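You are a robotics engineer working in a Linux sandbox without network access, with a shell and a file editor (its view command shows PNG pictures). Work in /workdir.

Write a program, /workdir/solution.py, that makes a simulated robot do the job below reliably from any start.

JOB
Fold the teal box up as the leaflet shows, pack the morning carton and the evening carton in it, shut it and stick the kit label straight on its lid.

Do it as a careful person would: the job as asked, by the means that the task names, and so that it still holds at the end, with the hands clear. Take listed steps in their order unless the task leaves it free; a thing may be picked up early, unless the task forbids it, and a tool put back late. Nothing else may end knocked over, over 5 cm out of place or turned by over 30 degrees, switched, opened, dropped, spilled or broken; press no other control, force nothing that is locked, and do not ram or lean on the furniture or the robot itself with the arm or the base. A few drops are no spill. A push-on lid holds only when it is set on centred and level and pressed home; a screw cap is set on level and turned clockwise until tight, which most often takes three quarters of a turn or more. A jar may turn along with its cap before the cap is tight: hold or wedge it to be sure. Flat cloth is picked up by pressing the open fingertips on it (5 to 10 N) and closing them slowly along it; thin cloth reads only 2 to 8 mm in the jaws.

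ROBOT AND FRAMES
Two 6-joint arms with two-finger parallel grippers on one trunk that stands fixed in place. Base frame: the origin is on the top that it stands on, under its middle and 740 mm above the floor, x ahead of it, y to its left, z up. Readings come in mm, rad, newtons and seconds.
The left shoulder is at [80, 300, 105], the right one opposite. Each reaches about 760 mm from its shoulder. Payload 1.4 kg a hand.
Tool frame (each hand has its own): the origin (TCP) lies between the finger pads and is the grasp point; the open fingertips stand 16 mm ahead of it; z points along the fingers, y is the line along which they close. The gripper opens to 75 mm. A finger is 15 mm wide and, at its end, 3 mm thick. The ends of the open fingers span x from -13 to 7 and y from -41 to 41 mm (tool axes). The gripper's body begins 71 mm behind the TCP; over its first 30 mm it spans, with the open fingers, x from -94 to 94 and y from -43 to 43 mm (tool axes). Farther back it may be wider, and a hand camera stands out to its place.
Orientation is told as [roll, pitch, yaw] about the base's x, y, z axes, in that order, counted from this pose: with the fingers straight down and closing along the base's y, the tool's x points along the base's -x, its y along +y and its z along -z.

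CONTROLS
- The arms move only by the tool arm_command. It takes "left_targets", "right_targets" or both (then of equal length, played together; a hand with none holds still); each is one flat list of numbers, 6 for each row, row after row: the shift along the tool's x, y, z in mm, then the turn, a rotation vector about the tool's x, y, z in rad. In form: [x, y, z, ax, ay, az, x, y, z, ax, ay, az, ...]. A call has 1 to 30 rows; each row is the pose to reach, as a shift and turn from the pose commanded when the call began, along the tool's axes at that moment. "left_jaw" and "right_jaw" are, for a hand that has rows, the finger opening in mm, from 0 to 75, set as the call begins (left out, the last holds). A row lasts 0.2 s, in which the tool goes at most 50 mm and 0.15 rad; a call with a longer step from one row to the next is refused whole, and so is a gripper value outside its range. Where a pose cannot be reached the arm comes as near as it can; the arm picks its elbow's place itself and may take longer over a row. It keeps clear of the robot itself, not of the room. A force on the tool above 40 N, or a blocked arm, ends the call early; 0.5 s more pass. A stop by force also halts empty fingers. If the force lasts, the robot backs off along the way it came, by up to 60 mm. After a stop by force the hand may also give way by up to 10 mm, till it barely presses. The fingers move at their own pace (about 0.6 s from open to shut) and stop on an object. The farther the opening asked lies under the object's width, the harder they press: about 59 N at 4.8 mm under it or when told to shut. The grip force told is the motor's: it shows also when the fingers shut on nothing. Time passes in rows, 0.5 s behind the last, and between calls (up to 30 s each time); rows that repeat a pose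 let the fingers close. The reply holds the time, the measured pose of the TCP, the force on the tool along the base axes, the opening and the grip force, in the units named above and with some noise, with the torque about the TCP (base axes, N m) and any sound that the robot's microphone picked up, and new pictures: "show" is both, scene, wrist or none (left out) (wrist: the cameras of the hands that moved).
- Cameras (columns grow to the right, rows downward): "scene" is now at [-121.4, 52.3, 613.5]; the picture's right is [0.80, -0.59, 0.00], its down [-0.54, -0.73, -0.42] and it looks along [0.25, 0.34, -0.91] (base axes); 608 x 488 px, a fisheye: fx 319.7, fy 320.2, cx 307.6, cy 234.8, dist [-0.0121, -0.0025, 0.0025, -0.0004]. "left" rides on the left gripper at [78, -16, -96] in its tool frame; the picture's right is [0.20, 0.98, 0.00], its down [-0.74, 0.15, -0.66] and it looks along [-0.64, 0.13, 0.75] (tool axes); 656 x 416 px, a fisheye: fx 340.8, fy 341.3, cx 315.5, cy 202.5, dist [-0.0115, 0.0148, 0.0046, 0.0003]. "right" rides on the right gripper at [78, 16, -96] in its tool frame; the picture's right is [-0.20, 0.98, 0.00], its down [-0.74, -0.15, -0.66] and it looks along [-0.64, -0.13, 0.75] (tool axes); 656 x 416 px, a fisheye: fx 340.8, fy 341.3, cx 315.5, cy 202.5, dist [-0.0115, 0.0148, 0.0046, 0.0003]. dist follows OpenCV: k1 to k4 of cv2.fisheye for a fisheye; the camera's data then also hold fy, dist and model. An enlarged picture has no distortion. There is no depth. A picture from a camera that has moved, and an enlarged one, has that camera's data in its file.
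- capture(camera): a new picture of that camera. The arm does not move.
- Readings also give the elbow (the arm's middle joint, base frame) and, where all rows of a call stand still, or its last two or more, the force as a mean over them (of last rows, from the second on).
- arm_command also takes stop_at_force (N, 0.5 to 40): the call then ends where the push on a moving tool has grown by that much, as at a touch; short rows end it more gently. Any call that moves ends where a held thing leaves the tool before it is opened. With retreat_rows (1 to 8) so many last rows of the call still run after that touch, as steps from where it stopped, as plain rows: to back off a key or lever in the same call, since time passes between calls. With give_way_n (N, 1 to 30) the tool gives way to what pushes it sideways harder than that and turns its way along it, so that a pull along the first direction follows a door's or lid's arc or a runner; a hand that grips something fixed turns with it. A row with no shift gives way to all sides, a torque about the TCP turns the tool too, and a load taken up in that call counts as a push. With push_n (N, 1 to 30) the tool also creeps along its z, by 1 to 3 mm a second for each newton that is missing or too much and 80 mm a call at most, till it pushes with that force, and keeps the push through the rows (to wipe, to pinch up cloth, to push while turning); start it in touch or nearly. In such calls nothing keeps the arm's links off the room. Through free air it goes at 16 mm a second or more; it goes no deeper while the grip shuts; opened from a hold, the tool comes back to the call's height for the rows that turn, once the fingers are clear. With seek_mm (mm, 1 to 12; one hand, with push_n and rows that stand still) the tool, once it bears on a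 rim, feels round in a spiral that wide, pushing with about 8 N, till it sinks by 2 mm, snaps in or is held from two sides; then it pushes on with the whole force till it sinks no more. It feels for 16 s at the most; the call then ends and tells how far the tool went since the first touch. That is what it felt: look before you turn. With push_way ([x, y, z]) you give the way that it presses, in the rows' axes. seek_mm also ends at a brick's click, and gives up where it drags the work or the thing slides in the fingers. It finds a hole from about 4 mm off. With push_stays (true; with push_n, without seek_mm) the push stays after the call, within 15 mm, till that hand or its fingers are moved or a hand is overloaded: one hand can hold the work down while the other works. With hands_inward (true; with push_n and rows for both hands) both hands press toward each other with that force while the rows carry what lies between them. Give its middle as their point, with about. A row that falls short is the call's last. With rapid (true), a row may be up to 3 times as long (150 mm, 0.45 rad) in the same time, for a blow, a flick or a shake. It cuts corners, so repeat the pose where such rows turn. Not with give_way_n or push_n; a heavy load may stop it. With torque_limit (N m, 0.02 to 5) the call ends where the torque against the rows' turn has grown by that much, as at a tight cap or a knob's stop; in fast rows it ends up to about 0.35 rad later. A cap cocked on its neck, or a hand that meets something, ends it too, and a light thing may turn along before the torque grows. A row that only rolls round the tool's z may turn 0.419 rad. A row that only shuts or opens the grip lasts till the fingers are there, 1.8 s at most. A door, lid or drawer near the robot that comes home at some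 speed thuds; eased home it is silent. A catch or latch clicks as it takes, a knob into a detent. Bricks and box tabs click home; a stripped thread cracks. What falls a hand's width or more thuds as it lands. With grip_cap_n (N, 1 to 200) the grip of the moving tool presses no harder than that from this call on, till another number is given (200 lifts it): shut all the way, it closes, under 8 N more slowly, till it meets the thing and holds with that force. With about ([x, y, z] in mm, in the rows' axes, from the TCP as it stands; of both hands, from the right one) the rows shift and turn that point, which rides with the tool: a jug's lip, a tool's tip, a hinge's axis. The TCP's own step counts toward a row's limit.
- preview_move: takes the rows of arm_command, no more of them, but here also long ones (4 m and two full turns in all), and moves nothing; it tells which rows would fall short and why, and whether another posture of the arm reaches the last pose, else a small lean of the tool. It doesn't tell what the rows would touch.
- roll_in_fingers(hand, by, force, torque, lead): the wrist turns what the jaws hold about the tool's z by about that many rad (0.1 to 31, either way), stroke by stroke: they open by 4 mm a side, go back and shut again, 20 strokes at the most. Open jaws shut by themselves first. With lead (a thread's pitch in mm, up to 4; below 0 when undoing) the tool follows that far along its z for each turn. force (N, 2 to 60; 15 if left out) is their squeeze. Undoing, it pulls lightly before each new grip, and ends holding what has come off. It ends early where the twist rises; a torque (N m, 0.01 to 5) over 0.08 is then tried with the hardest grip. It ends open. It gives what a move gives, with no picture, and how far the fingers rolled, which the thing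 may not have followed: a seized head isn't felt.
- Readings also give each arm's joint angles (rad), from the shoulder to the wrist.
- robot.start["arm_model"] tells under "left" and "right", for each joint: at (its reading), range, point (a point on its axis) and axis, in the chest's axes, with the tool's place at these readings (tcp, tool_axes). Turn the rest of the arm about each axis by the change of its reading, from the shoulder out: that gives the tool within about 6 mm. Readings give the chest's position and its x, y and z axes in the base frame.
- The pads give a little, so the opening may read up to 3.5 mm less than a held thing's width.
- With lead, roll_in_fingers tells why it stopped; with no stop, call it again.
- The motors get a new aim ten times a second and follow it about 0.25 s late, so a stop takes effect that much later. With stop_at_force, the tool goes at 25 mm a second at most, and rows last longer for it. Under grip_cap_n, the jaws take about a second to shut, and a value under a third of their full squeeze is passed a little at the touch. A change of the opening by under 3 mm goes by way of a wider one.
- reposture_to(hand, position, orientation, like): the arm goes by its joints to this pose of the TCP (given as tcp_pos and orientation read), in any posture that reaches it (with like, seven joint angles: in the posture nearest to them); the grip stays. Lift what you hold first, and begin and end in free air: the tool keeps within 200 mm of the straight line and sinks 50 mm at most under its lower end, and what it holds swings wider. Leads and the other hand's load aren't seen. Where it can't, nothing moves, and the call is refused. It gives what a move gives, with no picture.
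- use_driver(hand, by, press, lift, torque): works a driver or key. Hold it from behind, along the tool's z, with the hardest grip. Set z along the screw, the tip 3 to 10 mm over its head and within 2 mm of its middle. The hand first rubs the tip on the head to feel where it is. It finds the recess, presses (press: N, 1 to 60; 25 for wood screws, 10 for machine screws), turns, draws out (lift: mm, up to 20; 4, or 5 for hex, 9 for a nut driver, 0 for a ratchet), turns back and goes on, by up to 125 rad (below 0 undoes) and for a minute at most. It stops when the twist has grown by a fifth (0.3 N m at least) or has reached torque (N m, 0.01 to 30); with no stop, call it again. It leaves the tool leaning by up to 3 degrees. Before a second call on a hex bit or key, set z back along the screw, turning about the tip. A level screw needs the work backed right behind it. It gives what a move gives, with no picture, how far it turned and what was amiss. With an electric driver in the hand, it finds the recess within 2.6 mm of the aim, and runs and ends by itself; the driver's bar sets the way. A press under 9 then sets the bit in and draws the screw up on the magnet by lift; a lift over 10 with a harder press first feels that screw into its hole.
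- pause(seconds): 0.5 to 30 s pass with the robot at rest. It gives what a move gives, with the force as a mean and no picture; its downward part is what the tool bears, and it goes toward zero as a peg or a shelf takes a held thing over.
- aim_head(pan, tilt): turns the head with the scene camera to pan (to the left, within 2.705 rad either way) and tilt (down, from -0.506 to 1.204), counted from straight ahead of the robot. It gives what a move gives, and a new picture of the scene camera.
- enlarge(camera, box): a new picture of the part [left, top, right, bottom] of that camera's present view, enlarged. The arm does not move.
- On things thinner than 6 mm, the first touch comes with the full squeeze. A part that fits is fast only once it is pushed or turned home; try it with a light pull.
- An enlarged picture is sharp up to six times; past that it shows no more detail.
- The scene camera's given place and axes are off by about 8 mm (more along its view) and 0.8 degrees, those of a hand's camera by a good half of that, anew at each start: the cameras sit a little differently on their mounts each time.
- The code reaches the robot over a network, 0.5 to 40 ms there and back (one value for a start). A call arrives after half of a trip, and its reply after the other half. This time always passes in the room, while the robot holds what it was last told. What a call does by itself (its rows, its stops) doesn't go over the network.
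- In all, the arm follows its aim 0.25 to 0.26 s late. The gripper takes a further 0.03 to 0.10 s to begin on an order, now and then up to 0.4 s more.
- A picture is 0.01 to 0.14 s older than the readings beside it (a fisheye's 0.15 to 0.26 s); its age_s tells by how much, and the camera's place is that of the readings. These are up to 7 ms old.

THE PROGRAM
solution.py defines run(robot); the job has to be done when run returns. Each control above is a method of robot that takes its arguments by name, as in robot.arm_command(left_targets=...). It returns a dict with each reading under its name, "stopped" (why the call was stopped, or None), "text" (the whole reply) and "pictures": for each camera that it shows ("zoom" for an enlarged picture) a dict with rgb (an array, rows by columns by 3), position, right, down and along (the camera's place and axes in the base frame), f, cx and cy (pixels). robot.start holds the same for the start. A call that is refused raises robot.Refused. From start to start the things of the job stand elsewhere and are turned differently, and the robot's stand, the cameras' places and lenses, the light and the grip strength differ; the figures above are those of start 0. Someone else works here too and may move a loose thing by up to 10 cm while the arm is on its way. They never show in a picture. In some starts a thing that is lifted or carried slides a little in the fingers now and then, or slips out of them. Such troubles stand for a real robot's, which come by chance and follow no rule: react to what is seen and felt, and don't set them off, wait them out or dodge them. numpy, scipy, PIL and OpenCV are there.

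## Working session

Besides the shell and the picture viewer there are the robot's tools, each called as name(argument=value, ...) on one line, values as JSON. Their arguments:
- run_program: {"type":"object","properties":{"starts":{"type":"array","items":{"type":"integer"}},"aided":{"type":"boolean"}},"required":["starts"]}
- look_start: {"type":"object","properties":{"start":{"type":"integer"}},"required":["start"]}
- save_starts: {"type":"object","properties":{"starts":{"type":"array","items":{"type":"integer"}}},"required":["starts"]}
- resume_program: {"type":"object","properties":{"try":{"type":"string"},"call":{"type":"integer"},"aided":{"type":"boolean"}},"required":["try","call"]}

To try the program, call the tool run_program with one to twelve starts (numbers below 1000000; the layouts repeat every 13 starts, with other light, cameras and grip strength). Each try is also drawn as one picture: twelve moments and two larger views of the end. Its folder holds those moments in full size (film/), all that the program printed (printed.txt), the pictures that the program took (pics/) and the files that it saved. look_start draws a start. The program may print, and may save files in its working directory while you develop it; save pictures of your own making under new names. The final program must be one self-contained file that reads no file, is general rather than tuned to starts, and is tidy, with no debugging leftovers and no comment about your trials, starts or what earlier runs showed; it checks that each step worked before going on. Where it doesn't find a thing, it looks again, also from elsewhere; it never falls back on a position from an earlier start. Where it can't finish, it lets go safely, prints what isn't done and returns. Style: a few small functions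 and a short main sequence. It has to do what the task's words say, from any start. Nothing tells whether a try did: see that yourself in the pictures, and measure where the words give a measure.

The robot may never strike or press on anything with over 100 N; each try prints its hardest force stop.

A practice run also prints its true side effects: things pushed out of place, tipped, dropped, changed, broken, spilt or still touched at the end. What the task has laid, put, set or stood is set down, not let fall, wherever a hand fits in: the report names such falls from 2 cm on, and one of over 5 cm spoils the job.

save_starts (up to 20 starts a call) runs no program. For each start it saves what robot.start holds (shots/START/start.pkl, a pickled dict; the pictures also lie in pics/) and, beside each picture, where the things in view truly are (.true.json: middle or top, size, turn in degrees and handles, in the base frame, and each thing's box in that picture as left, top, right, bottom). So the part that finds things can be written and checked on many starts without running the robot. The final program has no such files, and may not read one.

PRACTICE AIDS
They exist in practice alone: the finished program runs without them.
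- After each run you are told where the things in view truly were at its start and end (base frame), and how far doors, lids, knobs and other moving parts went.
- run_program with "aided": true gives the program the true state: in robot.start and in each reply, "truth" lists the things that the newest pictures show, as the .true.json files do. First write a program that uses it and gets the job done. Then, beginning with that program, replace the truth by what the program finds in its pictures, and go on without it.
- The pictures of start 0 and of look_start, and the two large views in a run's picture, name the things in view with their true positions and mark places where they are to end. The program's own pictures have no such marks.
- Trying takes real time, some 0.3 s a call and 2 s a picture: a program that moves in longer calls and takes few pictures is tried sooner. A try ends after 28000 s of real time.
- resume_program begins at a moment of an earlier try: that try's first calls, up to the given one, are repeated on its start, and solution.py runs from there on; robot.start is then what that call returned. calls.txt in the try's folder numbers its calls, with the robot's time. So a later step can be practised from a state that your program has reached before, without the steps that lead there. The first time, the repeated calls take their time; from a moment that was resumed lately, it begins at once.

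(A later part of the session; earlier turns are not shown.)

```bash
cd /workdir/dev; cat label.py main.py; cat lab.py fake.py fk.sh use.sh build.py
```

```text
from lid import *

# ---- The label ----

FINGER_EDGE = np.array([(6, 2, 16), (-5, 2, 16), (-17, 4, 3), (-30, 7, -11), (-50, 15, -32), (6, 7, -11), (6, 15, -32)])
LABEL_PLACE = shift(20, 0, LID_TOP)


def label_spot(azimuth):
    """Where the fingertips pinch the label, with y along the fingers."""
    return shift(np.clip(20 * azimuth, -15, 15), -28 - 5 * abs(np.sin(azimuth))) @ turn("z", azimuth)


def pinching(tilt, camera, jaw=0):
    """The hand's pose about its lower fingertip, with its camera to the right (1) or to the left (-1)."""
    return turn("x", tilt) @ aim([0, 0, 16], -Z, camera * X) @ shift(y=-camera * jaw / 2)


def scoop(azimuth, tilt, camera):
    """Poses by which the lower finger gets under the label's overhang and lifts it, and the pose that pinches it."""
    low = -2 - 15 / np.tan(tilt)
    return np.array([label_spot(azimuth) @ shift(0, y, z) @ pinching(tilt, camera, jaw)
                     for y, z, jaw in ((-28, 30, 50), (-28, low, 50), (0, low, 50), (0, 1, 50), (0, 1, 14), (0, 1, 0))])


def laying(target, spot, tilt, camera, share=0):
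    """The hand's pose with the label's far edge at its place; at share 1 the label is straight, at 0 it lies flat."""
    reach, slope = carry(inverse(spot), outline("label"))[:, 1].max(), share * (np.pi / 2 - tilt)
    return target @ spot @ shift(0, reach * (1 - np.cos(slope)), reach * np.sin(slope) + 3.5) @ pinching(tilt, camera)


def on_label(arm, x, y, above=0, force=0):
    return on_lid(arm, x + arm.side * LABEL_PLACE[0, 3], y, above + 2, force)


def feeder_gap(spheres):
    beyond = np.abs(spheres[..., :3] - (0, 38, -50)) - (60, 61, 50)
    return (length(np.maximum(beyond, 0)) + np.minimum(beyond.max(-1), 0) - spheres[..., 3]).min(-1)


def best_laying(arm, spot, camera):
    """The merit of the best way to lay the label, the label's place and the hand's tilt."""
    flip, tilt = grid((0, np.pi), np.radians(np.arange(35, 61, 5)))
    targets = arm.rig.box @ LABEL_PLACE @ turn("z", flip)
    low, high = laying(targets, spot, tilt, camera), shift(z=25) @ laying(targets, spot, tilt, camera, 1)
    presser = balls(arm.other.hand, joints(arm.other.hand, on_label(arm.other, 12, 0)[0]))
    room = np.min([arm.room(low), arm.room(high), gap(balls(arm.hand, joints(arm.hand, low))[:, 1:], presser[1:])], 0)
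    return best(zip(np.minimum(room, 15) + 20 * tilt, targets, tilt))


def label_grasp(rig, label):
    options, tilts = [], np.radians(np.arange(30, 76, 5))
    for arm, azimuth, camera in itertools.product(rig.arms.values(), np.radians(np.arange(-90, 91, 10)), (1, -1)):
        poses = scoop(azimuth, tilts, camera)
        own = balls(arm.hand, joints(arm.hand, label @ poses))[..., 1:, :]
        room = np.minimum(arm.room(label @ poses), feeder_gap(as_balls(carry(inverse(label), own[..., :3]), own[..., 3:]))).min(0)
        finger = as_balls(carry(poses[2][:, None], (FINGER_EDGE + 25 * Y) * [1, camera, 1]))
        merit, poses = best(zip(2 * np.minimum(room, 6) + 4 * np.minimum(feeder_gap(finger), 2) + 20 * tilts, poses.swapaxes(0, 1)))
        options.append((merit + best_laying(arm, label_spot(azimuth), camera)[0], arm, 50, poses[0], poses, label_spot(azimuth), camera))
    rig.note(f"grasp {best(options)[0]:.0f} {best(options)[1].hand} {place_of(best(options)[5]) * [1, 1, 57.3]} {np.degrees(np.arccos(-best(options)[3][2, 2])):.0f}")  # dev
    return best(options)[1:]


def take_label(rig):
    arm, poses, spot, camera = approach(rig, "label", lambda label: label_grasp(rig, label))
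    label = rig.things["label"]
    arm.move(*label @ poses[:4], step=6)
    rig.note("scooped", arm)  # dev
    arm.move(label @ poses[4], jaw=14, step=7, rest=1)
    arm.move(label @ poses[5], jaw=0, rest=3)
    arm.leave(label @ shift(0, 22, 65) @ poses[5], step=4)
    arm.load = 45
    return arm, spot, camera


def find_label(rig, guess):
    seen = recognise(view := look_at(rig, carry(guess, outline("label")), 25), "label", guess, 25, range(-40, 41, 8), 0.4)
    rig.note(f"label {view.score:.2f} {None if seen is None else place_of(inverse(guess) @ seen) * [1, 1, 57.3]}")  # dev
    rig.check(seen is not None, "the label is lost")
    return seen


def lay_label(arm, spot, camera):
    """Lays the label down from its far edge on; the other hand pins it while the fingers draw out."""
    rig, presser = arm.rig, arm.other
    _, target, tilt = best_laying(arm, spot, camera)
    arm.travel(shift(z=25) @ laying(target, spot, tilt, camera, 1))
    fingers = arm.pose @ inverse(pinching(np.pi / 2, camera))
    spot = inverse(find_label(rig, fingers @ inverse(spot))) @ fingers
    arm.move(*[shift(z=z) @ laying(target, spot, tilt, camera, 1) for z in (20, 8)], step=6)
    arm.move(*[laying(target, spot, tilt, camera, share) for share in np.linspace(1, 0, 9)], step=4)
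    presser.travel(on_label(presser, 12, 0, 30), jaw=1)
    presser.move(on_label(presser, 12, 0, 6), on_label(presser, 12, 0), on_label(presser, 12, 0, 0, 7), step=6)
    rig.note("pinned", arm, presser)  # dev
    out = [target @ spot @ shift(0, y, z) @ pinching(tilt, camera, 12) for y, z in ((0, 4.5), (-35, 5.5), (-45, 32))]
    arm.load = 0
    arm.move(out[0], jaw=12, rest=2)
    arm.leave(*out[1:], step=3)
    return target


def smooth_label(arm):
    arm.travel(on_label(arm, 14, 0, 30), jaw=1)
    for x in (12, 24):
        arm.leave(on_label(arm, x, 0, 5), *[on_label(arm, x, y, 0, 4) for y in (0, 37, -37)], on_label(arm, x, -37, 5), step=10)
    arm.rise(30)
from label import *

# ---- The job ----


def slide_box(rig, goal, hand):
    """Slides the box to a goal in whichever grip gets it farthest, by preference that hand's."""
    for _ in range(2):
        places, options = np.array([rig.box] + between(rig.box, goal, 10)), []
        for arm in rig.arms.values():
            for grip in [on_front] + [on_side] * int(rig.folds.get(arm.hand + " outer", 0) > 80):
                room = Rehearsal(rig, arm.hand, lambda stand_in: take_hold(stand_in, grip)).room(places)
                last = np.argmax(np.minimum(room, 3) + np.linspace(0, 1, len(places)))
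                liking = 2 if arm.grip is grip else 5 * min(room[0] - 3, 0) + (arm.hand == hand) + 0.5 * (grip is on_side)
                options.append((30 * last / len(places) + liking, arm, grip, places[last]))
        _, arm, grip, reached = best(options)
        take_hold(arm, grip)
        arm.move(grip(arm, lifted=2))
        rig.box = reached
        arm.move(grip(arm, lifted=2), grip(arm, force=8), step=12)
        rig.note(f"slid {place_of(reached) * [1, 1, 57.3]}", arm)  # dev
        locate(rig)
        if np.allclose(reached, goal):
            break


def perform(rig, step, hands, panels):
    """Takes a step with the hand that has most room for it, if need be with the box at a better place."""
    merits = {hand: judge(rig, hand, step) for hand in hands}
    score, hand = best((merit(rig.box), hand) for hand, merit in merits.items())
    rig.note(f">> {step.__name__} {hand} {score:.0f}")  # dev
    if score < 8 and rig.folds.get("front"):
        better, goal, other = best((*best_place(rig, merit, rig.box), hand) for hand, merit in merits.items())
        rig.note(f"better {other} {better:.0f} {place_of(goal) * [1, 1, 57.3]}")  # dev
        if better > score + 3:
            hand = other
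            slide_box(rig, goal, rig.arms[hand].other.hand)
    step(rig.arms[hand])
    for arm in (rig.arms[hand], rig.arms[hand].other):
        if not arm.grip:
            arm.park()
    locate(rig, panels)
    rig.save(rig.stage)  # dev


def fold(rig, panel, least, step):
    """Folds a panel unless it stands at an angle already, and once more if it springs back too far."""
    for slack in (0, 4):
        if rig.folds.get(panel, 0) < least - slack:
            perform(rig, step, [hand for hand in SIDE if hand in panel] or SIDE, [panel])
    rig.check(rig.folds[panel] > least - 12, f"the {panel} panel springs back")


def get_bearings(rig):
    survey(rig)
    calibrate(rig)


def fold_walls(rig):
    if not rig.folds.get("back"):
        merits = [[judge(rig, hand, step, 35) for hand in SIDE] for step in (bend_back, bend_front)]
        lay_out(rig, lambda places: np.max([[merit(places) for merit in pair] for pair in merits], 1).min(0))
        rig.save(rig.stage)  # dev
    fold(rig, "back", 35, bend_back)
    fold(rig, "front", 35, bend_front)
    fold(rig, "back", 68, raise_back)


def first_hand(rig):
    """The hand on whose side the box had better be closed first."""
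    def worst(hand, other):
        return min(best_place(rig, judge(rig, *task), rig.box)[0]
                   for task in ((hand, raise_side), (hand, close_first_side), (other, close_second_side)))

    return max(itertools.permutations(SIDE), key=lambda hands: worst(*hands))


def fold_ears(rig, hand):
    fold(rig, hand + " front ear", 78, fold_front_ear)
    fold(rig, hand + " back ear", 78, fold_back_ear)


def fold_side(rig, hand, close):
    if rig.folds.get(hand + " outer", 0) < 30:
        fold_ears(rig, hand)
        fold(rig, hand + " outer", 36, raise_side)
    perform(rig, close, [hand], [hand + " outer"])
    rig.check(rig.folds[hand + " outer"] > 75, f"the {hand} side springs open")


def pack_carton(rig, name, height):
    rig.park()
    if name in rig.things or not is_packed(rig, name, height):
        pack(rig, name, height)
        rig.park()
        rig.check(is_packed(rig, name, height), f"the {name} carton is not in the box")


def shut_box(rig):
    if rig.folds.get("lid", 0) < 40:
        for hand in SIDE:
            fold(rig, hand + " wing", 86, fold_wing)
        fold(rig, "tuck", 45, fold_tuck)
    perform(rig, shut_lid, SIDE, ["lid"])
    rig.check(rig.folds["back"] + rig.folds["lid"] > 172, "the lid springs open")


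def stick_label(rig):
    arm, spot, camera = take_label(rig)
    locate(rig)
    target = lay_label(arm, spot, camera)
    smooth_label(arm)
    rig.park()
    find_label(rig, target)


def let_go(rig):
    """Gets both hands clear, whatever has just stopped them."""
    for _ in range(4):
        try:
            for arm in rig.arms.values():
                arm.load = 0
            return rig.park()
        except Trouble as trouble:
            rig.note(f"while letting go: {trouble}")  # dev
            continue


def persist(rig, stage, *arguments, panels=(), tries=4):
    """Does a stage of the job; after a mishap it lets go, looks at the box and at these panels and takes the stage up again."""
    if rig.skip(stage, arguments): return  # dev
    for tried in range(tries):
        try:
            if tried and rig.borders is not None:
                locate(rig, panels)
            return stage(rig, *arguments)
        except Trouble as trouble:
            rig.failed(trouble)  # dev
            let_go(rig)
            if tried == tries - 1:
                raise


def run(robot):
    rig = Rig(robot)
    persist(rig, get_bearings)
    persist(rig, fold_walls, panels=["base", "back", "front"], tries=6)
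    first, second = first_hand(rig)
    first, second = rig.__dict__.setdefault("order", (first, second))  # dev
    persist(rig, fold_ears, second, panels=[f"{second} {wall} ear" for wall in ("front", "back")])
    for hand, close in ((first, close_first_side), (second, close_second_side)):
        persist(rig, fold_side, hand, close, panels=side_panels(hand) + [f"{hand} {wall} ear" for wall in ("front", "back")], tries=6)
    persist(rig, pack_carton, "morning", CARD)
    persist(rig, pack_carton, "evening", CARD + TOPS["morning"])
    persist(rig, shut_box, panels=["lid", "tuck", "left wing", "right wing"])
    persist(rig, stick_label)
"""development helpers"""
import pickle, os, re, glob, time, json, numpy as np
import whole
from whole import *
from rig0 import Rec
np.set_printoptions(precision=1,suppress=True,linewidth=200)
LONG={'front wall':'front','back wall':'back','tuck flap':'tuck','outer wall':'outer','wall top':'top','inner wall':'inner','lid wing':'wing'}
def pname(n):
    n=n.replace('teal box ','')
    for a,b in LONG.items(): n=n.replace(a,b)
    return n
def short(n): return n if n in ('lid','tuck') else n[0].upper() if ' ' not in n else n[0]+''.join(w[0] for w in n.split()[1:]).upper()
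def angles(r): return {pname(t['name']):t['now'] for t in r.get('truth',[]) if 'now' in t and t['name'].startswith('teal')}
def thing(r,name='teal box'): return ([t for t in r.get('truth',[]) if t['name']==name]+[None])[0]
def tplace(t): return place(*t['centre'][:2],np.radians(t['yaw']))
def fl(F): return ' '.join(f'{short(k)}{v:.0f}' for k,v in sorted(F.items()) if abs(v)>1.5 and not(abs(v-89.5)<2.2 and k[-3:] in('ear','ter','ner','top')))
def tline(r):
    b=thing(r)
    return (f"box{[int(v) for v in b['centre']]}{b['yaw']:.0f}/{b['tilt']} ".replace(', ',',') if b else '')+fl(angles(r))
def fmt(v): return '('+' '.join(f'{x:.1f}' for x in v)+')'
NO=lambda:int(re.search(r'start(\d+)',os.getcwd()).group(1))
def truths(no):
    T={t['name']:t for t in json.load(open(f'/workdir/shots/{no%13}/pics/000_scene.true.json'))['things']}
    lab=tplace(T['kit label']) if 'kit label' in T else place(185,-477,-np.pi/2)
    return tplace(T['teal box']),{'label':lab@shift(z=75),**{n:tplace(T[n+' carton'])@shift(z=17) for n in ('morning','evening')}}
class Stop(Exception): pass
class Lab(Rig):
    fake=False;upto='';troubles=0;most=2;limit=9e9
    def __init__(s,robot):
        super().__init__(robot if s.fake else Rec(robot)); s.out=open('out.txt','w');s.stage=0;s.true={};s.gauge=SAME;s.t0=time.time();Lab.one=s
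        if s.fake: robot.rig=s
        if robot.start['clock']>0.5:
            d=pickle.load(open(min(glob.glob(f'/workdir/dev/saves/{NO()}_*.pkl'),key=lambda f:abs(float(f.split('_')[-1][:-4])-robot.start['clock'])),'rb'));s.robot.n=d.pop('n')
            for h,a in d.pop('arms').items(): s.arms[h].__dict__.update(a);s.arms[h].hear(robot.start)
            s.__dict__.update(d);s.skipping=True;s.troubles=0
    def skip(s,stage,args):
        name=stage.__name__+''.join('_'+a for a in args if isinstance(a,str))
        if getattr(s,'skipping',0) and name!=s.stage: return True
        s.skipping=False;s.stage=name;s.save(name)
        if s.upto and name.startswith(s.upto): raise Stop
    def failed(s,e):
        import traceback;print('TROUBLE',str(e)[:230],[t.name for t in traceback.extract_tb(e.__traceback__)[2:] if t.name not in('perform','fold','check','play','take_up')],file=s.out,flush=True);s.note('then',*s.arms.values());s.troubles+=1
        if s.fake: print('TROUBLE',e)
        if s.troubles>s.most:
            if not s.fake: s.robot.capture(camera='scene');look_at(s,s.rims()[:,:3])
            raise Stop
    def note(rig,tag,*arms,point=TIP,box=False):
        o=''
        if rig.fake: rig.robot.report(tag)
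        for a in arms:
            I=inverse(rig.box);w=a.where(point)
            o+=f'{a.hand[0]}:{fmt(w)} e{fmt(w-a.where(point,a.goal))} F{fmt(a.mirror*(I[:3,:3]@a.felt))} w{a.width:.1f} '
        if box:
            B,F,q,P=rig.fitted;T=rig.robot.angles;o+=f'q{q:.2f} B{fmt(place_of(B)*[1,1,57.3])} '
            if rig.robot.box: o+=f'err{fmt(place_of(inverse(rig.gauge@tplace(rig.robot.box))@B)*[1,1,57.3])} '
            o+=' '.join(f'{short(k)}{F[k]:.0f}'+(f'/{T[k]:.0f}' if k in T else '') for k in P)
        print(f'[{rig.robot.n}]',tag,o,tline(rig.state) if arms else '',*rig.robot.__dict__.pop('heard',[]),file=rig.out,flush=True)
    def save(s,name):
        if s.fake or s.robot.n in (0,getattr(s,'saved',0)) and name==getattr(s,'savedname',name): return
        if s.gauge is SAME and s.robot.box and s.borders is not None: s.gauge=s.box@inverse(tplace(s.robot.box));print('gauge',fmt(place_of(s.gauge)*[1,1,57.3]),file=s.out)
        s.call('pause',seconds=.5);s.saved,s.savedname=s.robot.n,name
        d={k:v for k,v in s.__dict__.items() if k not in ('robot','state','arms','out','t0')};d['n']=s.robot.n
        d['scene']=View(s.scene.lens,s.scene_error)
        d['arms']={h:{k:v for k,v in a.__dict__.items() if k!='rig'} for h,a in s.arms.items()}
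        pickle.dump(d,open(f'{s.state["clock"]:.1f}.save','wb'));print(f'=== call {s.robot.n} t={s.state["clock"]:.0f} real={time.time()-s.t0:.0f} {name}',file=s.out,flush=True)
        if time.time()-s.t0>s.limit: raise Stop
def run(robot,upto='',most=2,limit=9e9):
    whole.Rig=Lab;Lab.upto,Lab.most,Lab.limit=upto,most,limit
    try: whole.run(robot);print('END',file=Lab.one.out,flush=True)
    except Stop: pass
    except Exception:
        import traceback;traceback.print_exc(file=Lab.one.out);Lab.one.out.flush()
        if Lab.fake: raise
"""kinematic stand-in for the robot: python3 fake.py MOD STARTS [FROM] ; reports limits, steps and near misses per note()"""
import sys,os,pickle,importlib,numpy as np
from geo import *
import whole,lab
os.environ['FAKE']='1'
FIX=[('table',np.eye(4),blk((-300,900),(-900,900),(-50,0))),('pole',np.eye(4),cyl((10,0,30),(-160,0,600),22)),('polefoot',np.eye(4),cyl((0,0,0),(0,0,40),50))]+[(n,shift(60,y),cyl((0,0,0),(0,0,100),42)) for n,y in (('footL',300),('footR',-300))]
SHAPE={'label':blk((-60,60),(-19,99),(-75,0)),'morning':blk((-46,46),(-22,22),(-17,0)),'evening':blk((-46,46),(-22,22),(-17,0))}
D=Dist(FIX+[(n,np.eye(4),v) for n,v in SHAPE.items()])
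BOX=int(os.environ.get('BOX',0));DRAW=os.environ.get('DRAW','').split(',');IMS=[]
class Refused(Exception): pass
class Fake:
    Refused=Refused
    def __init__(s,no):
        s.start=pickle.load(open(f'/workdir/shots/{no%13}/start.pkl','rb'));s.st=dict(s.start);s.T={h:rpy_pose(s.st[h+'_tcp_pos'],s.st[h+'_orientation']) for h in SIDE};s.n=0;s.t=0;s.bad={};s.no=no
    def flag(s,k,v): s.bad[k]=min(v,s.bad.get(k,99))
    def pieces(s): return [arm_pieces(h,joints(h,s.T[h]),s.st[h+'_gripper_width']) for h in SIDE]
    def report(s,tag):
        if s.bad: print(f'{s.no} [{s.n}] {tag}:',', '.join(f'{k} {v:.2g}' for k,v in sorted(s.bad.items(),key=lambda x:x[1])[:7]))
        s.bad={}
        if any(d and tag.startswith(d) for d in DRAW):
            B=s.rig.box;ps=s.true()[0]+s.true()[1]+box_pieces(B,s.rig.folds)+s.things()+FIX[1:]
            for e in ((60,-330,420),(0,420,330)):
                im=draw(ps,eye(carry(B,e),carry(B,[0,0,60])),f=520)[0];cv2.putText(im,tag,(4,14),0,.5,(200,0,0));IMS.append(im)
    def things(s): return [(n,T,SHAPE[n]) for n,T in s.rig.things.items() if n in SHAPE]
    def true(s,Q=None): return [arm_pieces(h,joints(h,(Q or {}).get(h,a.goal)),s.st[h+'_gripper_width']) for h,a in s.rig.arms.items()]
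    def set(s,h,T):
        s.T[h]=T;s.st=dict(s.st);T=forward(h,s.rig.arms[h].wanted);s.st[h+'_tcp_pos']=T[:3,3];s.st[h+'_orientation']=pose_rpy(T)
    def reposture_to(s,hand,position,orientation):
        s.n+=1;s.t+=1.3;s.set(hand,rpy_pose(position,orientation));return s.st
    def watch(s,paths):
        for i in range(0,max(map(len,paths.values())),1+FAST):
            Q={a.hand:p[min(i,len(p)-1)][0] for a,p in paths.items()};P=s.true(Q)
            for d,a,b in D.near(*P,5)[:1]: s.flag('ARMS '+a[:3]+'/'+b[:3],d)
            for h,p in zip(SIDE,P):
                if h not in Q: continue
                q=s.rig.arms[h].joints(Q[h]);m=np.minimum(q-LOW,HIGH-q)
                if m.min()<.02: s.flag(f"LIMIT {h} J{1+m.argmin()}",m.min())
                for d,a,b in D.near(p[3:],FIX+s.things()+p[:1],4):
                    if not (b=='table' and a[1]=='f' and a[3] in '01'): s.flag(a[:4]+'/'+b,d)
                if BOX:
                    for d,a,b in D.near(p[3:],box_pieces(s.rig.box,s.rig.folds),2):
                        if not (a[1]=='f' and a[3]=='0' and BOX==1): s.flag(a[:3]+'/'+b,d)
    def arm_command(s,**k):
        s.n+=1;n=max(len(k.get(h+'_targets',[])) for h in SIDE)//6
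        for h in SIDE:
            if h+'_jaw' in k: s.st[h+'_gripper_width']=k[h+'_jaw']
            if h+'_targets' in k:
                P=[s.T[h]@from_row(r) for r in np.reshape(k[h+'_targets'],(-1,6))]
                for a,b in zip([s.T[h]]+P,P):
                    r=to_row(inverse(a)@b)
                    if np.linalg.norm(r[:3])>50 or np.linalg.norm(r[3:])>.15: s.flag('STEP '+h,-np.linalg.norm(r[3:]))
                s.set(h,P[-1])
        s.t+=.2*n+.5;return s.st
    def pause(s,seconds): s.n+=1;s.t+=seconds;return s.st
    def aim_head(s,**k): s.n+=1;return s.st
    def capture(s,**k): s.n+=1;return s.st
    def enlarge(s,**k): s.n+=1;return dict(s.st,pictures={'zoom':s.start['pictures']['scene']})
FAST=1
EDGE=[350,305,320,320,405,315,405,300,315,322,367,405,320]
def setup(rig,no):
    rig.box,rig.things=lab.truths(no);rig.borders=0*whole.LANES+EDGE[no]
    if no in (4,6,11):
        c={4:-45,6:-45,11:-225}[no];rig.borders[abs(whole.LANES-c)>160]=520;rig.walls=[(x+50,y,50,220) for x,y in zip(rig.borders[::3],whole.LANES[::3]) if x<480]
if __name__=='__main__':
    W=whole;lab.Lab.fake=True;play=W.Rig.play;check=W.Rig.check
    def played(r,paths,*a,**k): play(r,paths,*a,**k);r.robot.watch(paths)
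    lab.Lab.play=played;lab.Lab.check=lambda r,g,c:check(r,g or any(w in c for w in('grasp missed','click','slipped','blocked')),c)
    V=type('V',(),{'score':1});W.get_bearings.__code__=(lambda rig:survey(rig)).__code__
    W.survey=lambda rig:(setup(rig,rig.robot.no),rig.park());W.locate=lambda *a:None;W.Arm.look=lambda a:V;W.look_at=lambda *a:V;W.recognise=lambda v,n,g,*a:g
    if not os.environ.get('LAY'):
        def lay(rig,merit): s,rig.box=W.best_place(rig,merit,place(190,rig.box[1,3]/2,-np.pi/2));rig.note(f'goal {s:.0f} {place_of(rig.box)*[1,1,57.3]}')
        W.lay_out=lay
    for no in (range(13) if sys.argv[1]=='all' else map(int,sys.argv[1].split(','))):
        os.makedirs(f'/tmp/fake_start{no}',exist_ok=True);os.chdir(f'/tmp/fake_start{no}')
        f=Fake(no);lab.run(f,*sys.argv[2:3],most=0)
        f.report('end');print(no,'calls',f.n,'time',round(f.t),'box',place_of(f.rig.box))
    if IMS:
        from mont import mont;mont(IMS,4,400)
#!/bin/sh
cd /workdir/dev; python3 build.py; export OMP_NUM_THREADS=1
python3 fake.py $1 $3 > /tmp/a.txt 2>&1 & python3 fake.py $2 $3 > /tmp/b.txt 2>&1; wait; cat /tmp/a.txt /tmp/b.txt | cut -c1-170
for n in $(echo $1,$2 | tr , ' '); do echo -n "$n: "; grep -E '>>|better|goal|grasp|tight' /tmp/fake_start$n/out.txt | awk '{if($2==">>"){if(p!="")printf "%s; ",p; n=$3; p=($5<6)?n" "$4" "$5:""} else if($2=="better"){p=($4<6)?n" "$3" "$4:""} else if($2=="tight") printf "tight%s@%s; ",$4,$1; else if($3<8||($2=="grasp"&&NF>5&&$3<55)) printf "%s %s; ",$2,$3} END{print p}'; done
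#!/bin/sh
# use.sh UPTO MOST_TROUBLES REAL_LIMIT: builds, points solution.py at the lab and gathers the saved stages
cd /workdir/dev; python3 build.py
printf 'import sys; sys.path.insert(0,"/workdir/dev")\nimport %s as m\ndef run(robot): m.run(robot,"%s",%s,%s)\n' ${MOD:-lab} "$1" ${2:-2} ${3:-9e9} > /workdir/solution.py
for f in /workdir/runs/0[6-9]*/*.save /workdir/runs/[1-9]*/*.save; do [ -f $f ] && cp -u $f /workdir/dev/saves/$(echo $f | sed 's/.*start\([0-9]*\)[^/]*\/\(.*\).save/\1_\2.pkl/'); done; true
"""build.py: joins the modules into dev/whole.py (with dev lines) and dev/final.py (without)"""
import re
MODS='kin box see cal rig find plan lay fold side pack lid label main'.split()
def build(dev):
    tops,parts=[],[]
    for m in MODS:
        L=[]
        for l in open(f'/workdir/dev/{m}.py').read().split('\n'):
            if re.match(r'from \w+ import \*',l) or (l.endswith('# dev') and not dev): continue
            if re.match(r'(import|from) ',l): tops.append(l.replace('  # top',''))
            else: L.append(l)
        parts.append('\n'.join(L).strip('\n'))
    key=lambda l:(l.startswith('from'),l)
    std=sorted((l for l in set(tops) if not re.search('cv2|numpy|scipy',l)),key=key);ext=sorted(set(tops)-set(std),key=key)
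    head='"""Folds the teal box up, packs the two cartons in it, shuts it and sticks the kit label on its lid."""\n'
    s=head+'\n'.join(std)+'\n\n'+'\n'.join(ext)+'\n\n'+'\n\n\n'.join(parts)+'\n'
    return re.sub(r'\n\n\n+(?=    )','\n\n',s)
open('/workdir/dev/whole.py','w').write(build(True));open('/workdir/dev/final.py','w').write(build(False))
```

```bash
cd /workdir/dev; cat see.py cal.py; cat f2.py f3.py rig0.py show.py calls.py
```

```text
from box import *

# ---- Pictures ----

TEAL, YELLOW, PURPLE, WHITE = range(4)


def patch(left, right, low, high):
    return [(left, low), (right, low), (right, high), (left, high)]


# What the things look like from above: coloured polygons, of which the later ones cover the earlier.
PATTERNS = {
    "blank": [(TEAL, corners) for *_, corners in PANELS.values()],
    "morning": [(YELLOW, patch(-46, 46, -22.5, 22.5)), (WHITE, patch(-43, 43, -2, 19.5))],
    "evening": [(PURPLE, patch(-46, 46, -22.5, 22.5)), (WHITE, patch(-43, 43, -2, 19.5))],
    "label": [(WHITE, patch(-30, 30, -42.5, 42.5)), (YELLOW, patch(-30, 30, 29, 42.5))],
}
TIP_MARKS = np.array([[5.7, 38.3, 15.0], [5.7, -38.3, 15.0]])


class View:
    """A picture with its lens and its camera's pose, and the balls that may stand in the way."""

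    def __init__(self, picture, error=SAME, screens=np.zeros((0, 4))):
        self.lens, self.rgb, self.screens = picture, picture["rgb"], screens
        axes = np.transpose([picture["right"], picture["down"], picture["along"]])
        self.pose = frame(Rotation.from_matrix(axes).as_matrix(), picture["position"]) @ error
        self.red, self.green, self.blue = cv2.split(cv2.GaussianBlur(self.rgb.astype(np.float32), (0, 0), 0.7))
        self.teal = np.minimum(self.green, self.blue + 10) - self.red

    @cached_property
    def colours(self):
        """How surely each pixel is teal, yellow, purple and white."""
        r, g, b = self.red, self.green, self.blue
        top, low = np.maximum(np.maximum(r, g), b) + 15, np.minimum(np.minimum(r, g), b)
        tints = [self.teal / top / 0.5, (np.minimum(r, g) - b) / top / 0.7, np.minimum(2.5 * (r - g), b - g) / top / 0.4]
        tints = np.clip(3 * np.dstack(tints) - 1, 0, 1)
        return np.dstack([tints, np.clip(3 * low / np.percentile(low, 99.7) - 1.2, 0, 1) * (1 - tints.max(2))]).astype(np.float32)

    def pixels(self, points, pose=None):
        d = carry(inverse(self.pose if pose is None else pose), points)
        if self.lens.get("model") == "fisheye":
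            aside = np.maximum(length(d[..., :2]), 1e-9)
            angle = np.arctan2(aside, d[..., 2])
            scale = angle * np.polyval([*self.lens["dist"][::-1], 1], angle**2) / aside
        else:
            scale = 1 / np.maximum(d[..., 2], 1e-6)
        focus = [self.lens["f"], self.lens.get("fy", self.lens["f"])]
        return d[..., :2] * scale[..., None] * focus + [self.lens["cx"], self.lens["cy"]]

    def plan(self, image, plane, xs, ys):
        """The image as it lies in the xy plane of a frame, rows along ys."""
        uv = self.pixels(carry(plane, np.stack(np.meshgrid(xs, ys, [0]), -1)[:, :, 0])).astype(np.float32)
        return cv2.remap(image, uv[..., 0], uv[..., 1], cv2.INTER_LINEAR)

    def screened(self, points):
        rays, middles = points - self.pose[:3, 3], self.screens[:, :3] - self.pose[:3, 3]
        along = unit(rays) @ middles.T
        return ((length(middles) ** 2 - along**2 < self.screens[:, 3] ** 2) & (along < length(rays)[..., None] + 20)).any(-1)


def outline(name):
    return np.array([(x, y, 0.0) for _, corners in PATTERNS[name] for x, y in corners])


def sample(image, uv, outside=np.nan):
    return map_coordinates(image, [uv[..., 1], uv[..., 0]], order=1, cval=outside)


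def match(view, name, guess, span, angles, cell):
    """How well a thing's pattern fits, 1 at best, and where: in the plane of a guess and within a span of it."""
    used = sorted({colour for colour, _ in PATTERNS[name]})
    n, m = int((length(outline(name)).max() + 15) / cell), int(span / cell)
    steps = np.arange(-n - m, n + m + 1) * cell
    seen, found = view.plan(np.ascontiguousarray(view.colours[..., used]), guess, steps, steps), []
    for turned in turn("z", np.radians(angles)):
        filled = np.zeros((2 * n + 1, 2 * n + 1, len(used)), np.float32)
        for colour, corners in PATTERNS[name]:
            corners = 16 * (corners @ turned[:2, :2].T / cell + n)
            cv2.fillConvexPoly(filled, corners.astype(np.int32), [float(colour == c) for c in used], shift=4)
        filled = filled.squeeze()
        rim = cv2.GaussianBlur(filled, (0, 0), 0.7) - cv2.GaussianBlur(filled, (0, 0), 5)
        _, score, _, (i, j) = cv2.minMaxLoc(cv2.matchTemplate(seen, rim / (rim * filled).sum(), cv2.TM_CCORR))
        found.append((score, guess @ shift((i - m) * cell, (j - m) * cell) @ turned))
    return best(found)


def cover(view, camera, folds, shrink=1):
    """The pixels that the box covers for a camera given in its frame."""
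    covered = np.zeros(np.array(view.red.shape) // shrink, np.float32)
    for face in (0, CARD):
        uv = view.pixels(folded(folds, RIM_PANEL[RIM_CORNER], RIM_POINT[RIM_CORNER] + face * Z), camera)
        uv = (16 * np.clip(uv + 0.5, -9999, 9999) / shrink - 8).astype(np.int32)
        for corners in np.split(uv, np.flatnonzero(np.diff(RIM_PANEL[RIM_CORNER])) + 1):
            cv2.fillConvexPoly(covered, corners, 1, shift=4)
    return covered


def visible_edges(view, camera, folds):
    """The rim points on the box's outline and on its pale cut edges: panel, point, pixel, way outward, whether cut."""
    unfold = inverse(np.array(list(panel_frames(folds).values())))
    eyes, outward = carry(unfold, camera[:3, 3]), np.cross(RIM_WAY, Z)
    facing = (unit(eyes[RIM_PANEL] - RIM_POINT) * outward).sum(1)
    cut = (facing > 0.6) & (panel_at(RIM_POINT + 1.5 * outward) == 255)
    points = RIM_POINT + np.outer(np.where(cut, 0.5, eyes[RIM_PANEL, 2] > 0), CARD * Z)
    spots = folded(folds, RIM_PANEL, points)
    uv = view.pixels(spots, camera)
    out = unit((view.pixels(folded(folds, RIM_PANEL, points + RIM_WAY), camera) - uv + 1e-9) @ [[0, 1], [-1, 0]])
    covered = cover(view, camera, folds)
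    ahead, behind = (sum(sample(covered, uv + s * d * out) for d in (4, 7)) for s in (1, -1))
    flat = carry(unfold[:, None], spots) - eyes[:, None]
    share = (CARD / 2 - eyes[:, None, 2]) / (flat[..., 2] + 1e-9)
    hidden = (panel_at(eyes[:, None] + share[..., None] * flat) == np.arange(len(PANELS))[:, None]) & (share < 0.995)
    keep = (cut | (np.abs(ahead - behind) > 1.8)) & ~hidden.any(0) & ~RIM_CORNER
    keep &= ~view.screened(carry(view.pose @ inverse(camera), spots))
    return [column[keep] for column in (RIM_PANEL, points, uv, out * np.where(ahead > behind, -1, 1)[:, None], cut)]


def find_edges(view, camera, folds, reach):
    """Those visible edges that the picture shows within reach, and the share of all that they make."""
    panels, points, uv, out, cut = visible_edges(view, camera, folds)
    steps = np.arange(-reach - 6, reach + 6.01, 0.5)
    line = uv[:, None] + steps[:, None] * out[:, None]
    teal, red, warm = (sample(image, line) for image in (view.teal, view.red, 2 * view.red - 1.7 * view.blue))
    drop = (teal[:, 4:-12] - teal[:, 12:-4]) / np.maximum(np.nanmax(teal, 1, initial=0), 30)[:, None]
    ridge = (warm[:, 8:-8] - np.maximum(warm[:, :-16], warm[:, 16:])) / (red[:, 8:-8] + 20) * 1.5
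    strength, steps = np.nan_to_num(np.where(cut[:, None], ridge, drop)), steps[8:-8]
    peak = (strength - 0.2 * np.abs(steps) / reach - (np.abs(steps) > reach)).argmax(1)[:, None]
    height = np.take_along_axis(strength, peak, 1)
    weight = np.clip(strength - 0.6 * height, 0, None) * (np.abs(steps - steps[peak]) <= 2) + 1e-12
    found, uv = height[:, 0] > 0.4, uv + (weight @ steps / weight.sum(1))[:, None] * out
    return [column[found] for column in (panels, points, uv, out)], found.sum() / max(len(found), 30)


def edge_misses(view, camera, folds, edges):
    panels, points, uv, out = edges
    return ((view.pixels(folded(folds, panels, points), camera) - uv) * out).sum(1)


def sight_blank(view, guess):
    """The camera's pose in the flat blank's frame with a weight matrix for its errors, or None."""
    blank = match(view, "blank", guess @ shift(z=CARD), 60, range(-8, 9, 2), 2.5)[1] @ shift(z=-CARD)
    camera = inverse(blank) @ view.pose

    def misses(row):
        return np.r_[edge_misses(view, camera @ from_row(row), {}, edges), 0.03 * row[:3], 6 * row[3:]]

    for reach in (20, 14, 8, 4, 3):
        edges, _ = find_edges(view, camera, {}, reach)
        if len(edges[0]) < 50:
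            return None
        fit = least_squares(misses, np.zeros(6), loss="cauchy", f_scale=reach / 6, x_scale=[1] * 3 + [0.004] * 3)
        camera = camera @ from_row(fit.x)
    good = np.abs(fit.fun[:-6]) < 1.0
    if good.sum() < 50 or good.mean() < 0.7:
        return None
    J = np.array([(misses(d) - misses(-d))[:-6][good] / (2 * d.sum()) for d in np.diag([0.1] * 3 + [5e-4] * 3)])
    return camera, np.linalg.cholesky(J @ J.T / good.sum() + 1e-9 * np.eye(6)).T


def overlap(view, box):
    """A function that tells how well the box at a place and with given folds agrees with the view's teal."""
    teal = cv2.resize(view.colours[..., TEAL], None, fx=0.25, fy=0.25, interpolation=cv2.INTER_AREA)
    free = np.ones_like(teal)
    for *middle, radius in view.screens:
        u, v = view.pixels([middle, middle + radius * view.pose[:3, 0]]) / 4
        cv2.circle(free, np.clip(u, -9999, 9999).astype(int).tolist(), int(min(length(v - u), 999)), 0.2, -1)
    worth = teal - free * (1 - teal)
    return lambda B, folds: (worth * cover(view, inverse(B) @ view.pose, folds, 4)).sum()


def rough_fit(view, box, folds, ranges):
    """The box's place near a guess and its folds within their ranges, by the area that they cover."""
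    agreement = overlap(view, box)
    for size in (1, 0.5):
        for name, (low, high) in ranges.items():
            angles = np.r_[folds.get(name, 0), np.arange(low, high + 1, 5)]
            folds = best((agreement(box, {**folds, name: a}) - 0.5 * abs(a - angles[0]), {**folds, name: a}) for a in angles)[1]
        for step in np.diag([6, 6, 0.04]) * size:
            box = best((agreement(box @ place(*n * step), folds) - abs(n), box @ place(*n * step)) for n in range(-4, 5))[1]
    return box, folds


def fit_box(view, box, folds, ranges):
    """The box's place and folds in a view, and the share of its visible edges that bear them out."""
    box, folds = rough_fit(view, box, folds, ranges)
    spreads = [6 if name in ranges else 2 if folds.get(name) else 0.2 if name == "base" else 1 for name in PANELS]

    def unpack(v):
        return box @ place(*v[:3] * [10, 10, 0.07]), {n: folds.get(n, 0) + d for n, d in zip(PANELS, v[3:] * spreads)}

    def misses(v):
        B, angles = unpack(v)
        off = edge_misses(view, inverse(B) @ view.pose, angles, edges) / (0.2 * reach)
        return np.r_[2 * v, off / (1 + off**2) ** 0.35]

    v = np.zeros(3 + len(spreads))
    for reach in (14, 8, 4, 2.5):
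        B, angles = unpack(v)
        edges, share = find_edges(view, inverse(B) @ view.pose, angles, reach)
        v = least_squares(misses, v, method="lm", ftol=1e-2).x
    return *unpack(v), share


def sight_fingertips(views, camera):
    """Pixels of the two open fingertips, which alone stay dark in all of a hand's views."""
    bright, tips = np.sort([view.rgb[..., 1] for view in views], 0)[-2].astype(np.float32), []
    for mark in TIP_MARKS:
        tip, root = views[0].pixels([mark, mark + [-4, 3 * np.sign(mark[1]), -35]], camera)
        u, v = np.round(tip).astype(int)
        about = cv2.resize(bright[v - 45:v + 75, u - 60:u + 60], None, fx=4, fy=4, interpolation=cv2.INTER_CUBIC)
        dark = about < (np.percentile(about, 5) + np.percentile(about[:100], 30)) / 2
        _, labels, stats, _ = cv2.connectedComponentsWithStats(dark.astype(np.uint8))
        rows, columns = np.nonzero(labels == 1 + stats[1:, cv2.CC_STAT_AREA].argmax())
        spots = (np.c_[columns, rows] - 1.5) / 4 + [u - 60, v - 45]
        ahead = spots @ unit(tip - root)
        tips.append(spots[ahead > ahead.max() - 1.5].mean(0))
    return np.array(tips)
from see import *

# ---- The arms' errors: joint zeros, flex of joints 2 to 5, pose of the arm's foot, pose of the camera on its mount ----

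ERROR_MEAN = np.array([0] * 6 + [0.0015, 0.001, 0.01, 0.02] + [0] * 12, float)
ERROR_SPREAD = np.array([0.025] * 6 + [0.001, 0.001, 0.005, 0.008] + [3, 3, 3, 0.02, 0.02, 1e-6] + [4, 4, 7] + [0.006] * 3)


def mount(hand):
    s = SIDE[hand]
    return aim([78.3, -16.3 * s, -96.8], [-0.642, 0.134 * s, 0.755], [0.204 * s, 0.979, 0])


def gravity_torques(hand, q):
    """The rough load of the arm's own weight on each joint, in N m."""
    frames, masses, torques = links(hand, q), (1.5, 1.0, 0.47, 0.4, 0.7), np.zeros(np.shape(q))
    centres = [carry(F, c) for F, c in zip(frames, ([0, 0, 132], [122, 0, 54], [55, 0, 0], [5, 0, 0], [-40, 0, -90]))]
    for i, F in enumerate(frames[:4]):
        lever = sum(mass * (centre - F[..., :3, 3]) for mass, centre in zip(masses[i:], centres[i:]))
        axis = F[..., 1] if i < 3 else SIDE[hand] * F[..., 2]
        torques[..., i + 1] = 9.81e-3 * (lever[..., 0] * axis[..., 1] - lever[..., 1] * axis[..., 0])
    return torques


def foot_error(hand, errors):
    foot = shift(60, 300 * SIDE[hand], 64)
    return foot @ from_row(errors[10:16]) @ inverse(foot)


def joint_errors(hand, errors, q, exerted=0):
    return errors[:6] + np.r_[0, errors[6:10], 0] * (gravity_torques(hand, q) - exerted)


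def true_pose(hand, errors, q, exerted=0):
    return foot_error(hand, errors) @ forward(hand, q + joint_errors(hand, errors, q, exerted))


def true_joints(hand, errors, T):
    """The joint readings with which the tool truly is at T."""
    bent = joints(hand, inverse(foot_error(hand, errors)) @ T)
    return bent - joint_errors(hand, errors, bent - errors[:6])


def fit_errors(sights, tips, blank):
    """Errors of both arms and the blank's place that explain what the hands saw, and what is left unexplained.

    For each hand, sights lists (joints, camera pose in the blank's frame, weights) and tips is (view, fingertip pixels).
    """
    n, stacks = len(ERROR_MEAN), {hand: [np.array(column) for column in zip(*sights[hand])] for hand in SIDE}

    def unpack(v):
        errors = {hand: ERROR_MEAN + ERROR_SPREAD * v[i * n:(i + 1) * n] for i, hand in enumerate(SIDE)}
        return errors, blank @ place(*v[2 * n:] * [30, 30, 0.1])

    def misses(v):
        (errors, B), parts = unpack(v), [v]
        for hand, (q, seen, weights) in stacks.items():
            camera, (view, pixels) = mount(hand) @ from_row(errors[hand][16:]), tips[hand]
            off = to_row(inverse(B @ seen) @ true_pose(hand, errors[hand], q) @ camera)
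            parts += [(weights @ off[..., None]).ravel() / 0.3, (view.pixels(TIP_MARKS, camera) - pixels).ravel() / 0.7]
        return np.concatenate(parts)

    fit = least_squares(misses, np.zeros(2 * n + 3), method="lm", ftol=1e-3)
    fit = least_squares(misses, fit.x, loss="cauchy", f_scale=4, ftol=1e-3)
    return *unpack(fit.x), 1.5 * np.median(np.abs(fit.fun[len(fit.x):]))
"""what limits a step: f2.py step hand x y yaw ..."""
from f1 import *
import inspect
_play=Rehearsal.play
def play(self,paths,jaw=None,cap=200):
    n=len(self.moments);_play(self,paths,jaw,cap)
    fr=[f for f in inspect.stack(0) if os.path.basename(f.filename) in ('fold.py','side.py','lid.py','label.py','pack.py')][:1]
    self.__dict__.setdefault('tags',[]).extend([f'{fr[0].function}:{fr[0].lineno}' if fr else '?']*(len(self.moments)-n))
Rehearsal.play=play
def why(rig,r,B,k=4):
    bad={}
    def put(key,v): bad[key]=min(bad.get(key,999),v)
    for m,tag in zip(r.moments,r.tags):
        bs=[]
        for h,(T,push) in m.items():
            q=joints(h,B@T);led=q+give(h,q,B[:3,:3]@push);qq=rig.arms[h].joints(B@T);j=np.minimum(qq-LOW,HIGH-qq).argmin()
            put((h[0],f'J{j+1}{"-+"[int(qq[j]>(LOW+HIGH)[j]/2)]}'),0) if 0 else 0
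            for key,v in [(f'J{j+1}{"-+"[int(qq[j]>(LOW+HIGH)[j]/2)]}',leeway(qq)),('led',leeway(led)+12),('pole' if gap(balls(h,q)[:10],BODY[4:])==body_gap(balls(h,q)) else 'body',min(body_gap(balls(h,q)),body_gap(balls(h,led)))),('table',(balls(h,q)[1:10,2]-balls(h,q)[1:10,3]).min()+8)]+([('thing',post_gap(balls(h,q)[:10],rig.obstacles()))] if len(rig.obstacles()) else []):
                if v<bad.get(h[0]+key,(999,))[0]: bad[h[0]+key]=v,tag
            bs.append(balls(h,np.stack([q,led]))[:,:10])
        if len(bs)==2 and (v:=gap(*bs).min())<bad.get('arms',(999,))[0]: bad['arms']=v,tag
    return '; '.join(f'{n} {v:.0f} {t}' for n,(v,t) in sorted(bad.items(),key=lambda x:x[1])[:k] if v<15)
if __name__=='__main__':
    rig=Rig(R);rig.things={'label':place(266,375,2.2)@shift(z=75)}
    for n in sys.argv[1].split(','):
        f,rig.folds=STEPS(sys.argv[2])[n];r=Rehearsal(rig,sys.argv[2],f)
        for p in sys.argv[3:]:
            x,y,a=eval(p);print(n,p,why(rig,r,place(x,y,np.radians(a))))
"""best room per step and layout"""
from f2 import *
EDGE=[350,305,320,320,405,315,405,300,315,322,367,405,320]
def layout(no):
    rig=Rig(R);rig.box,rig.things=truths(no);rig.borders=0*LANES+EDGE[no]
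    if no in (4,6,11):
        c={4:-45,6:-45,11:-225}[no];rig.borders[abs(LANES-c)>160]=520;rig.walls=[(x+50,y,50,220) for x,y in zip(rig.borders[::3],LANES[::3]) if x<480]
    return rig
def merit(rig,r,flat=False):
    return lambda P:np.minimum(r.room(P),15)-crowding(rig,P,8)-3*np.maximum(overhang(rig,P,[(-88,51,0),(88,51,0)])+(25 if flat else 0),0)-.02*abs(P[...,1,3])
if __name__=='__main__':
    for no in map(int,sys.argv[1].split(',')):
        rig=layout(no)
        for n in sys.argv[2].split(',') if sys.argv[2:] else STEPS('left'):
            o=f'{no} {n}';ss=[]
            for h in SIDE:
                f,rig.folds=STEPS(h)[n];r=Rehearsal(rig,h,f)
                s,B=best_place(rig,merit(rig,r,n in('back','front')),place(220,rig.box[1,3]/2,-1.57));ss+=[s];o+=f' | {h[0]} {s:.0f} {np.round(place_of(B)*[1,1,57.3]).astype(int)} c{crowding(rig,B,8):.0f} '+(why(rig,r,B,2) if s<6 else '')
            if min(ss)<6: print(o,flush=True)
import re, cv2, pickle, time, numpy as np
from kin import *
np.set_printoptions(precision=2,suppress=True,linewidth=170)
class Rec:
    """wraps the robot and records every call"""
    def __init__(s,robot):
        s.r=robot; s.start=robot.start; s.Refused=robot.Refused; s.f=open('log.pkl','wb'); s.n=0; s.last=robot.start; s.angles={}; s.box=None
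        s.dump('start',{},robot.start)
    def dump(s,name,kw,r):
        r2=dict(r); r2['pictures']={c:{k:v for k,v in p.items() if k!='rgb'} for c,p in r.get('pictures',{}).items()}
        for c,p in r.get('pictures',{}).items(): r2['pictures'][c]['png']=cv2.imencode('.png',p['rgb'])[1]
        pickle.dump((s.n,name,kw,r2,time.time()),s.f); s.f.flush()
    def __getattr__(s,name):
        if name=='report': raise AttributeError
        def call(**kw):
            s.n+=1
            r=getattr(s.r,name)(**kw); s.dump(name,kw,r); s.last=r
            import lab; s.angles.update(lab.angles(r)); s.box=lab.thing(r) or s.box
            for l in r['text'].splitlines():
                if name not in ('enlarge','capture') and not re.match(r'(left_|right_|chest|head pan|clock|stops so|\w+ joints allow|picture|truth)',l): s.__dict__.setdefault('heard',[]).append(f'<{s.n}:{l[:110]}>')
            return r
        return call
def project(p,P):
    d=(np.asarray(P,float)-p['position'])@np.array([p['right'],p['down'],p['along']]).T
    if p.get('model')=='fisheye':
        r=np.hypot(d[...,0],d[...,1]); th=np.arctan2(r,d[...,2]); k=p['dist']
        g=th*(1+k[0]*th**2+k[1]*th**4+k[2]*th**6+k[3]*th**8)/np.maximum(r,1e-9)
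    else: g=1/d[...,2]
    return np.stack([p['cx']+p['f']*g*d[...,0],p['cy']+p.get('fy',p['f'])*g*d[...,1]],-1)
"""show.py RUN COLS WIDTH calls... : pictures of these calls from the run's log -> pics/m.png"""
from ana import *
L=load(sys.argv[1]);ims=[]
for a in sys.argv[4:] or [n for n in L if L[n]['name'] in ('enlarge','capture')]:
    n=int(a);im=lp(L[n])['rgb'].copy();w=int(sys.argv[3]);im=cv2.resize(im,(w,im.shape[0]*w//im.shape[1]),interpolation=cv2.INTER_AREA);cv2.putText(im,str(n),(3,14),0,.5,(255,255,0));ims.append(im)
mont(ims,int(sys.argv[2]),int(sys.argv[3]))
"""calls.py RUN A B: truth and forces per call"""
from ana import *
from lab import tline
L=load(sys.argv[1])
for n in range(int(sys.argv[2]),int(sys.argv[3])+1):
    r=L[n]
    if 'left_force' in r: print(n,r['name'],r['clock'],*[f"{h[0]}:{np.round(r[h+'_tcp_pos'])} F{r[h+'_force']} w{r[h+'_gripper_width']}" for h in SIDE],tline(r),r['stopped'] or '')
```

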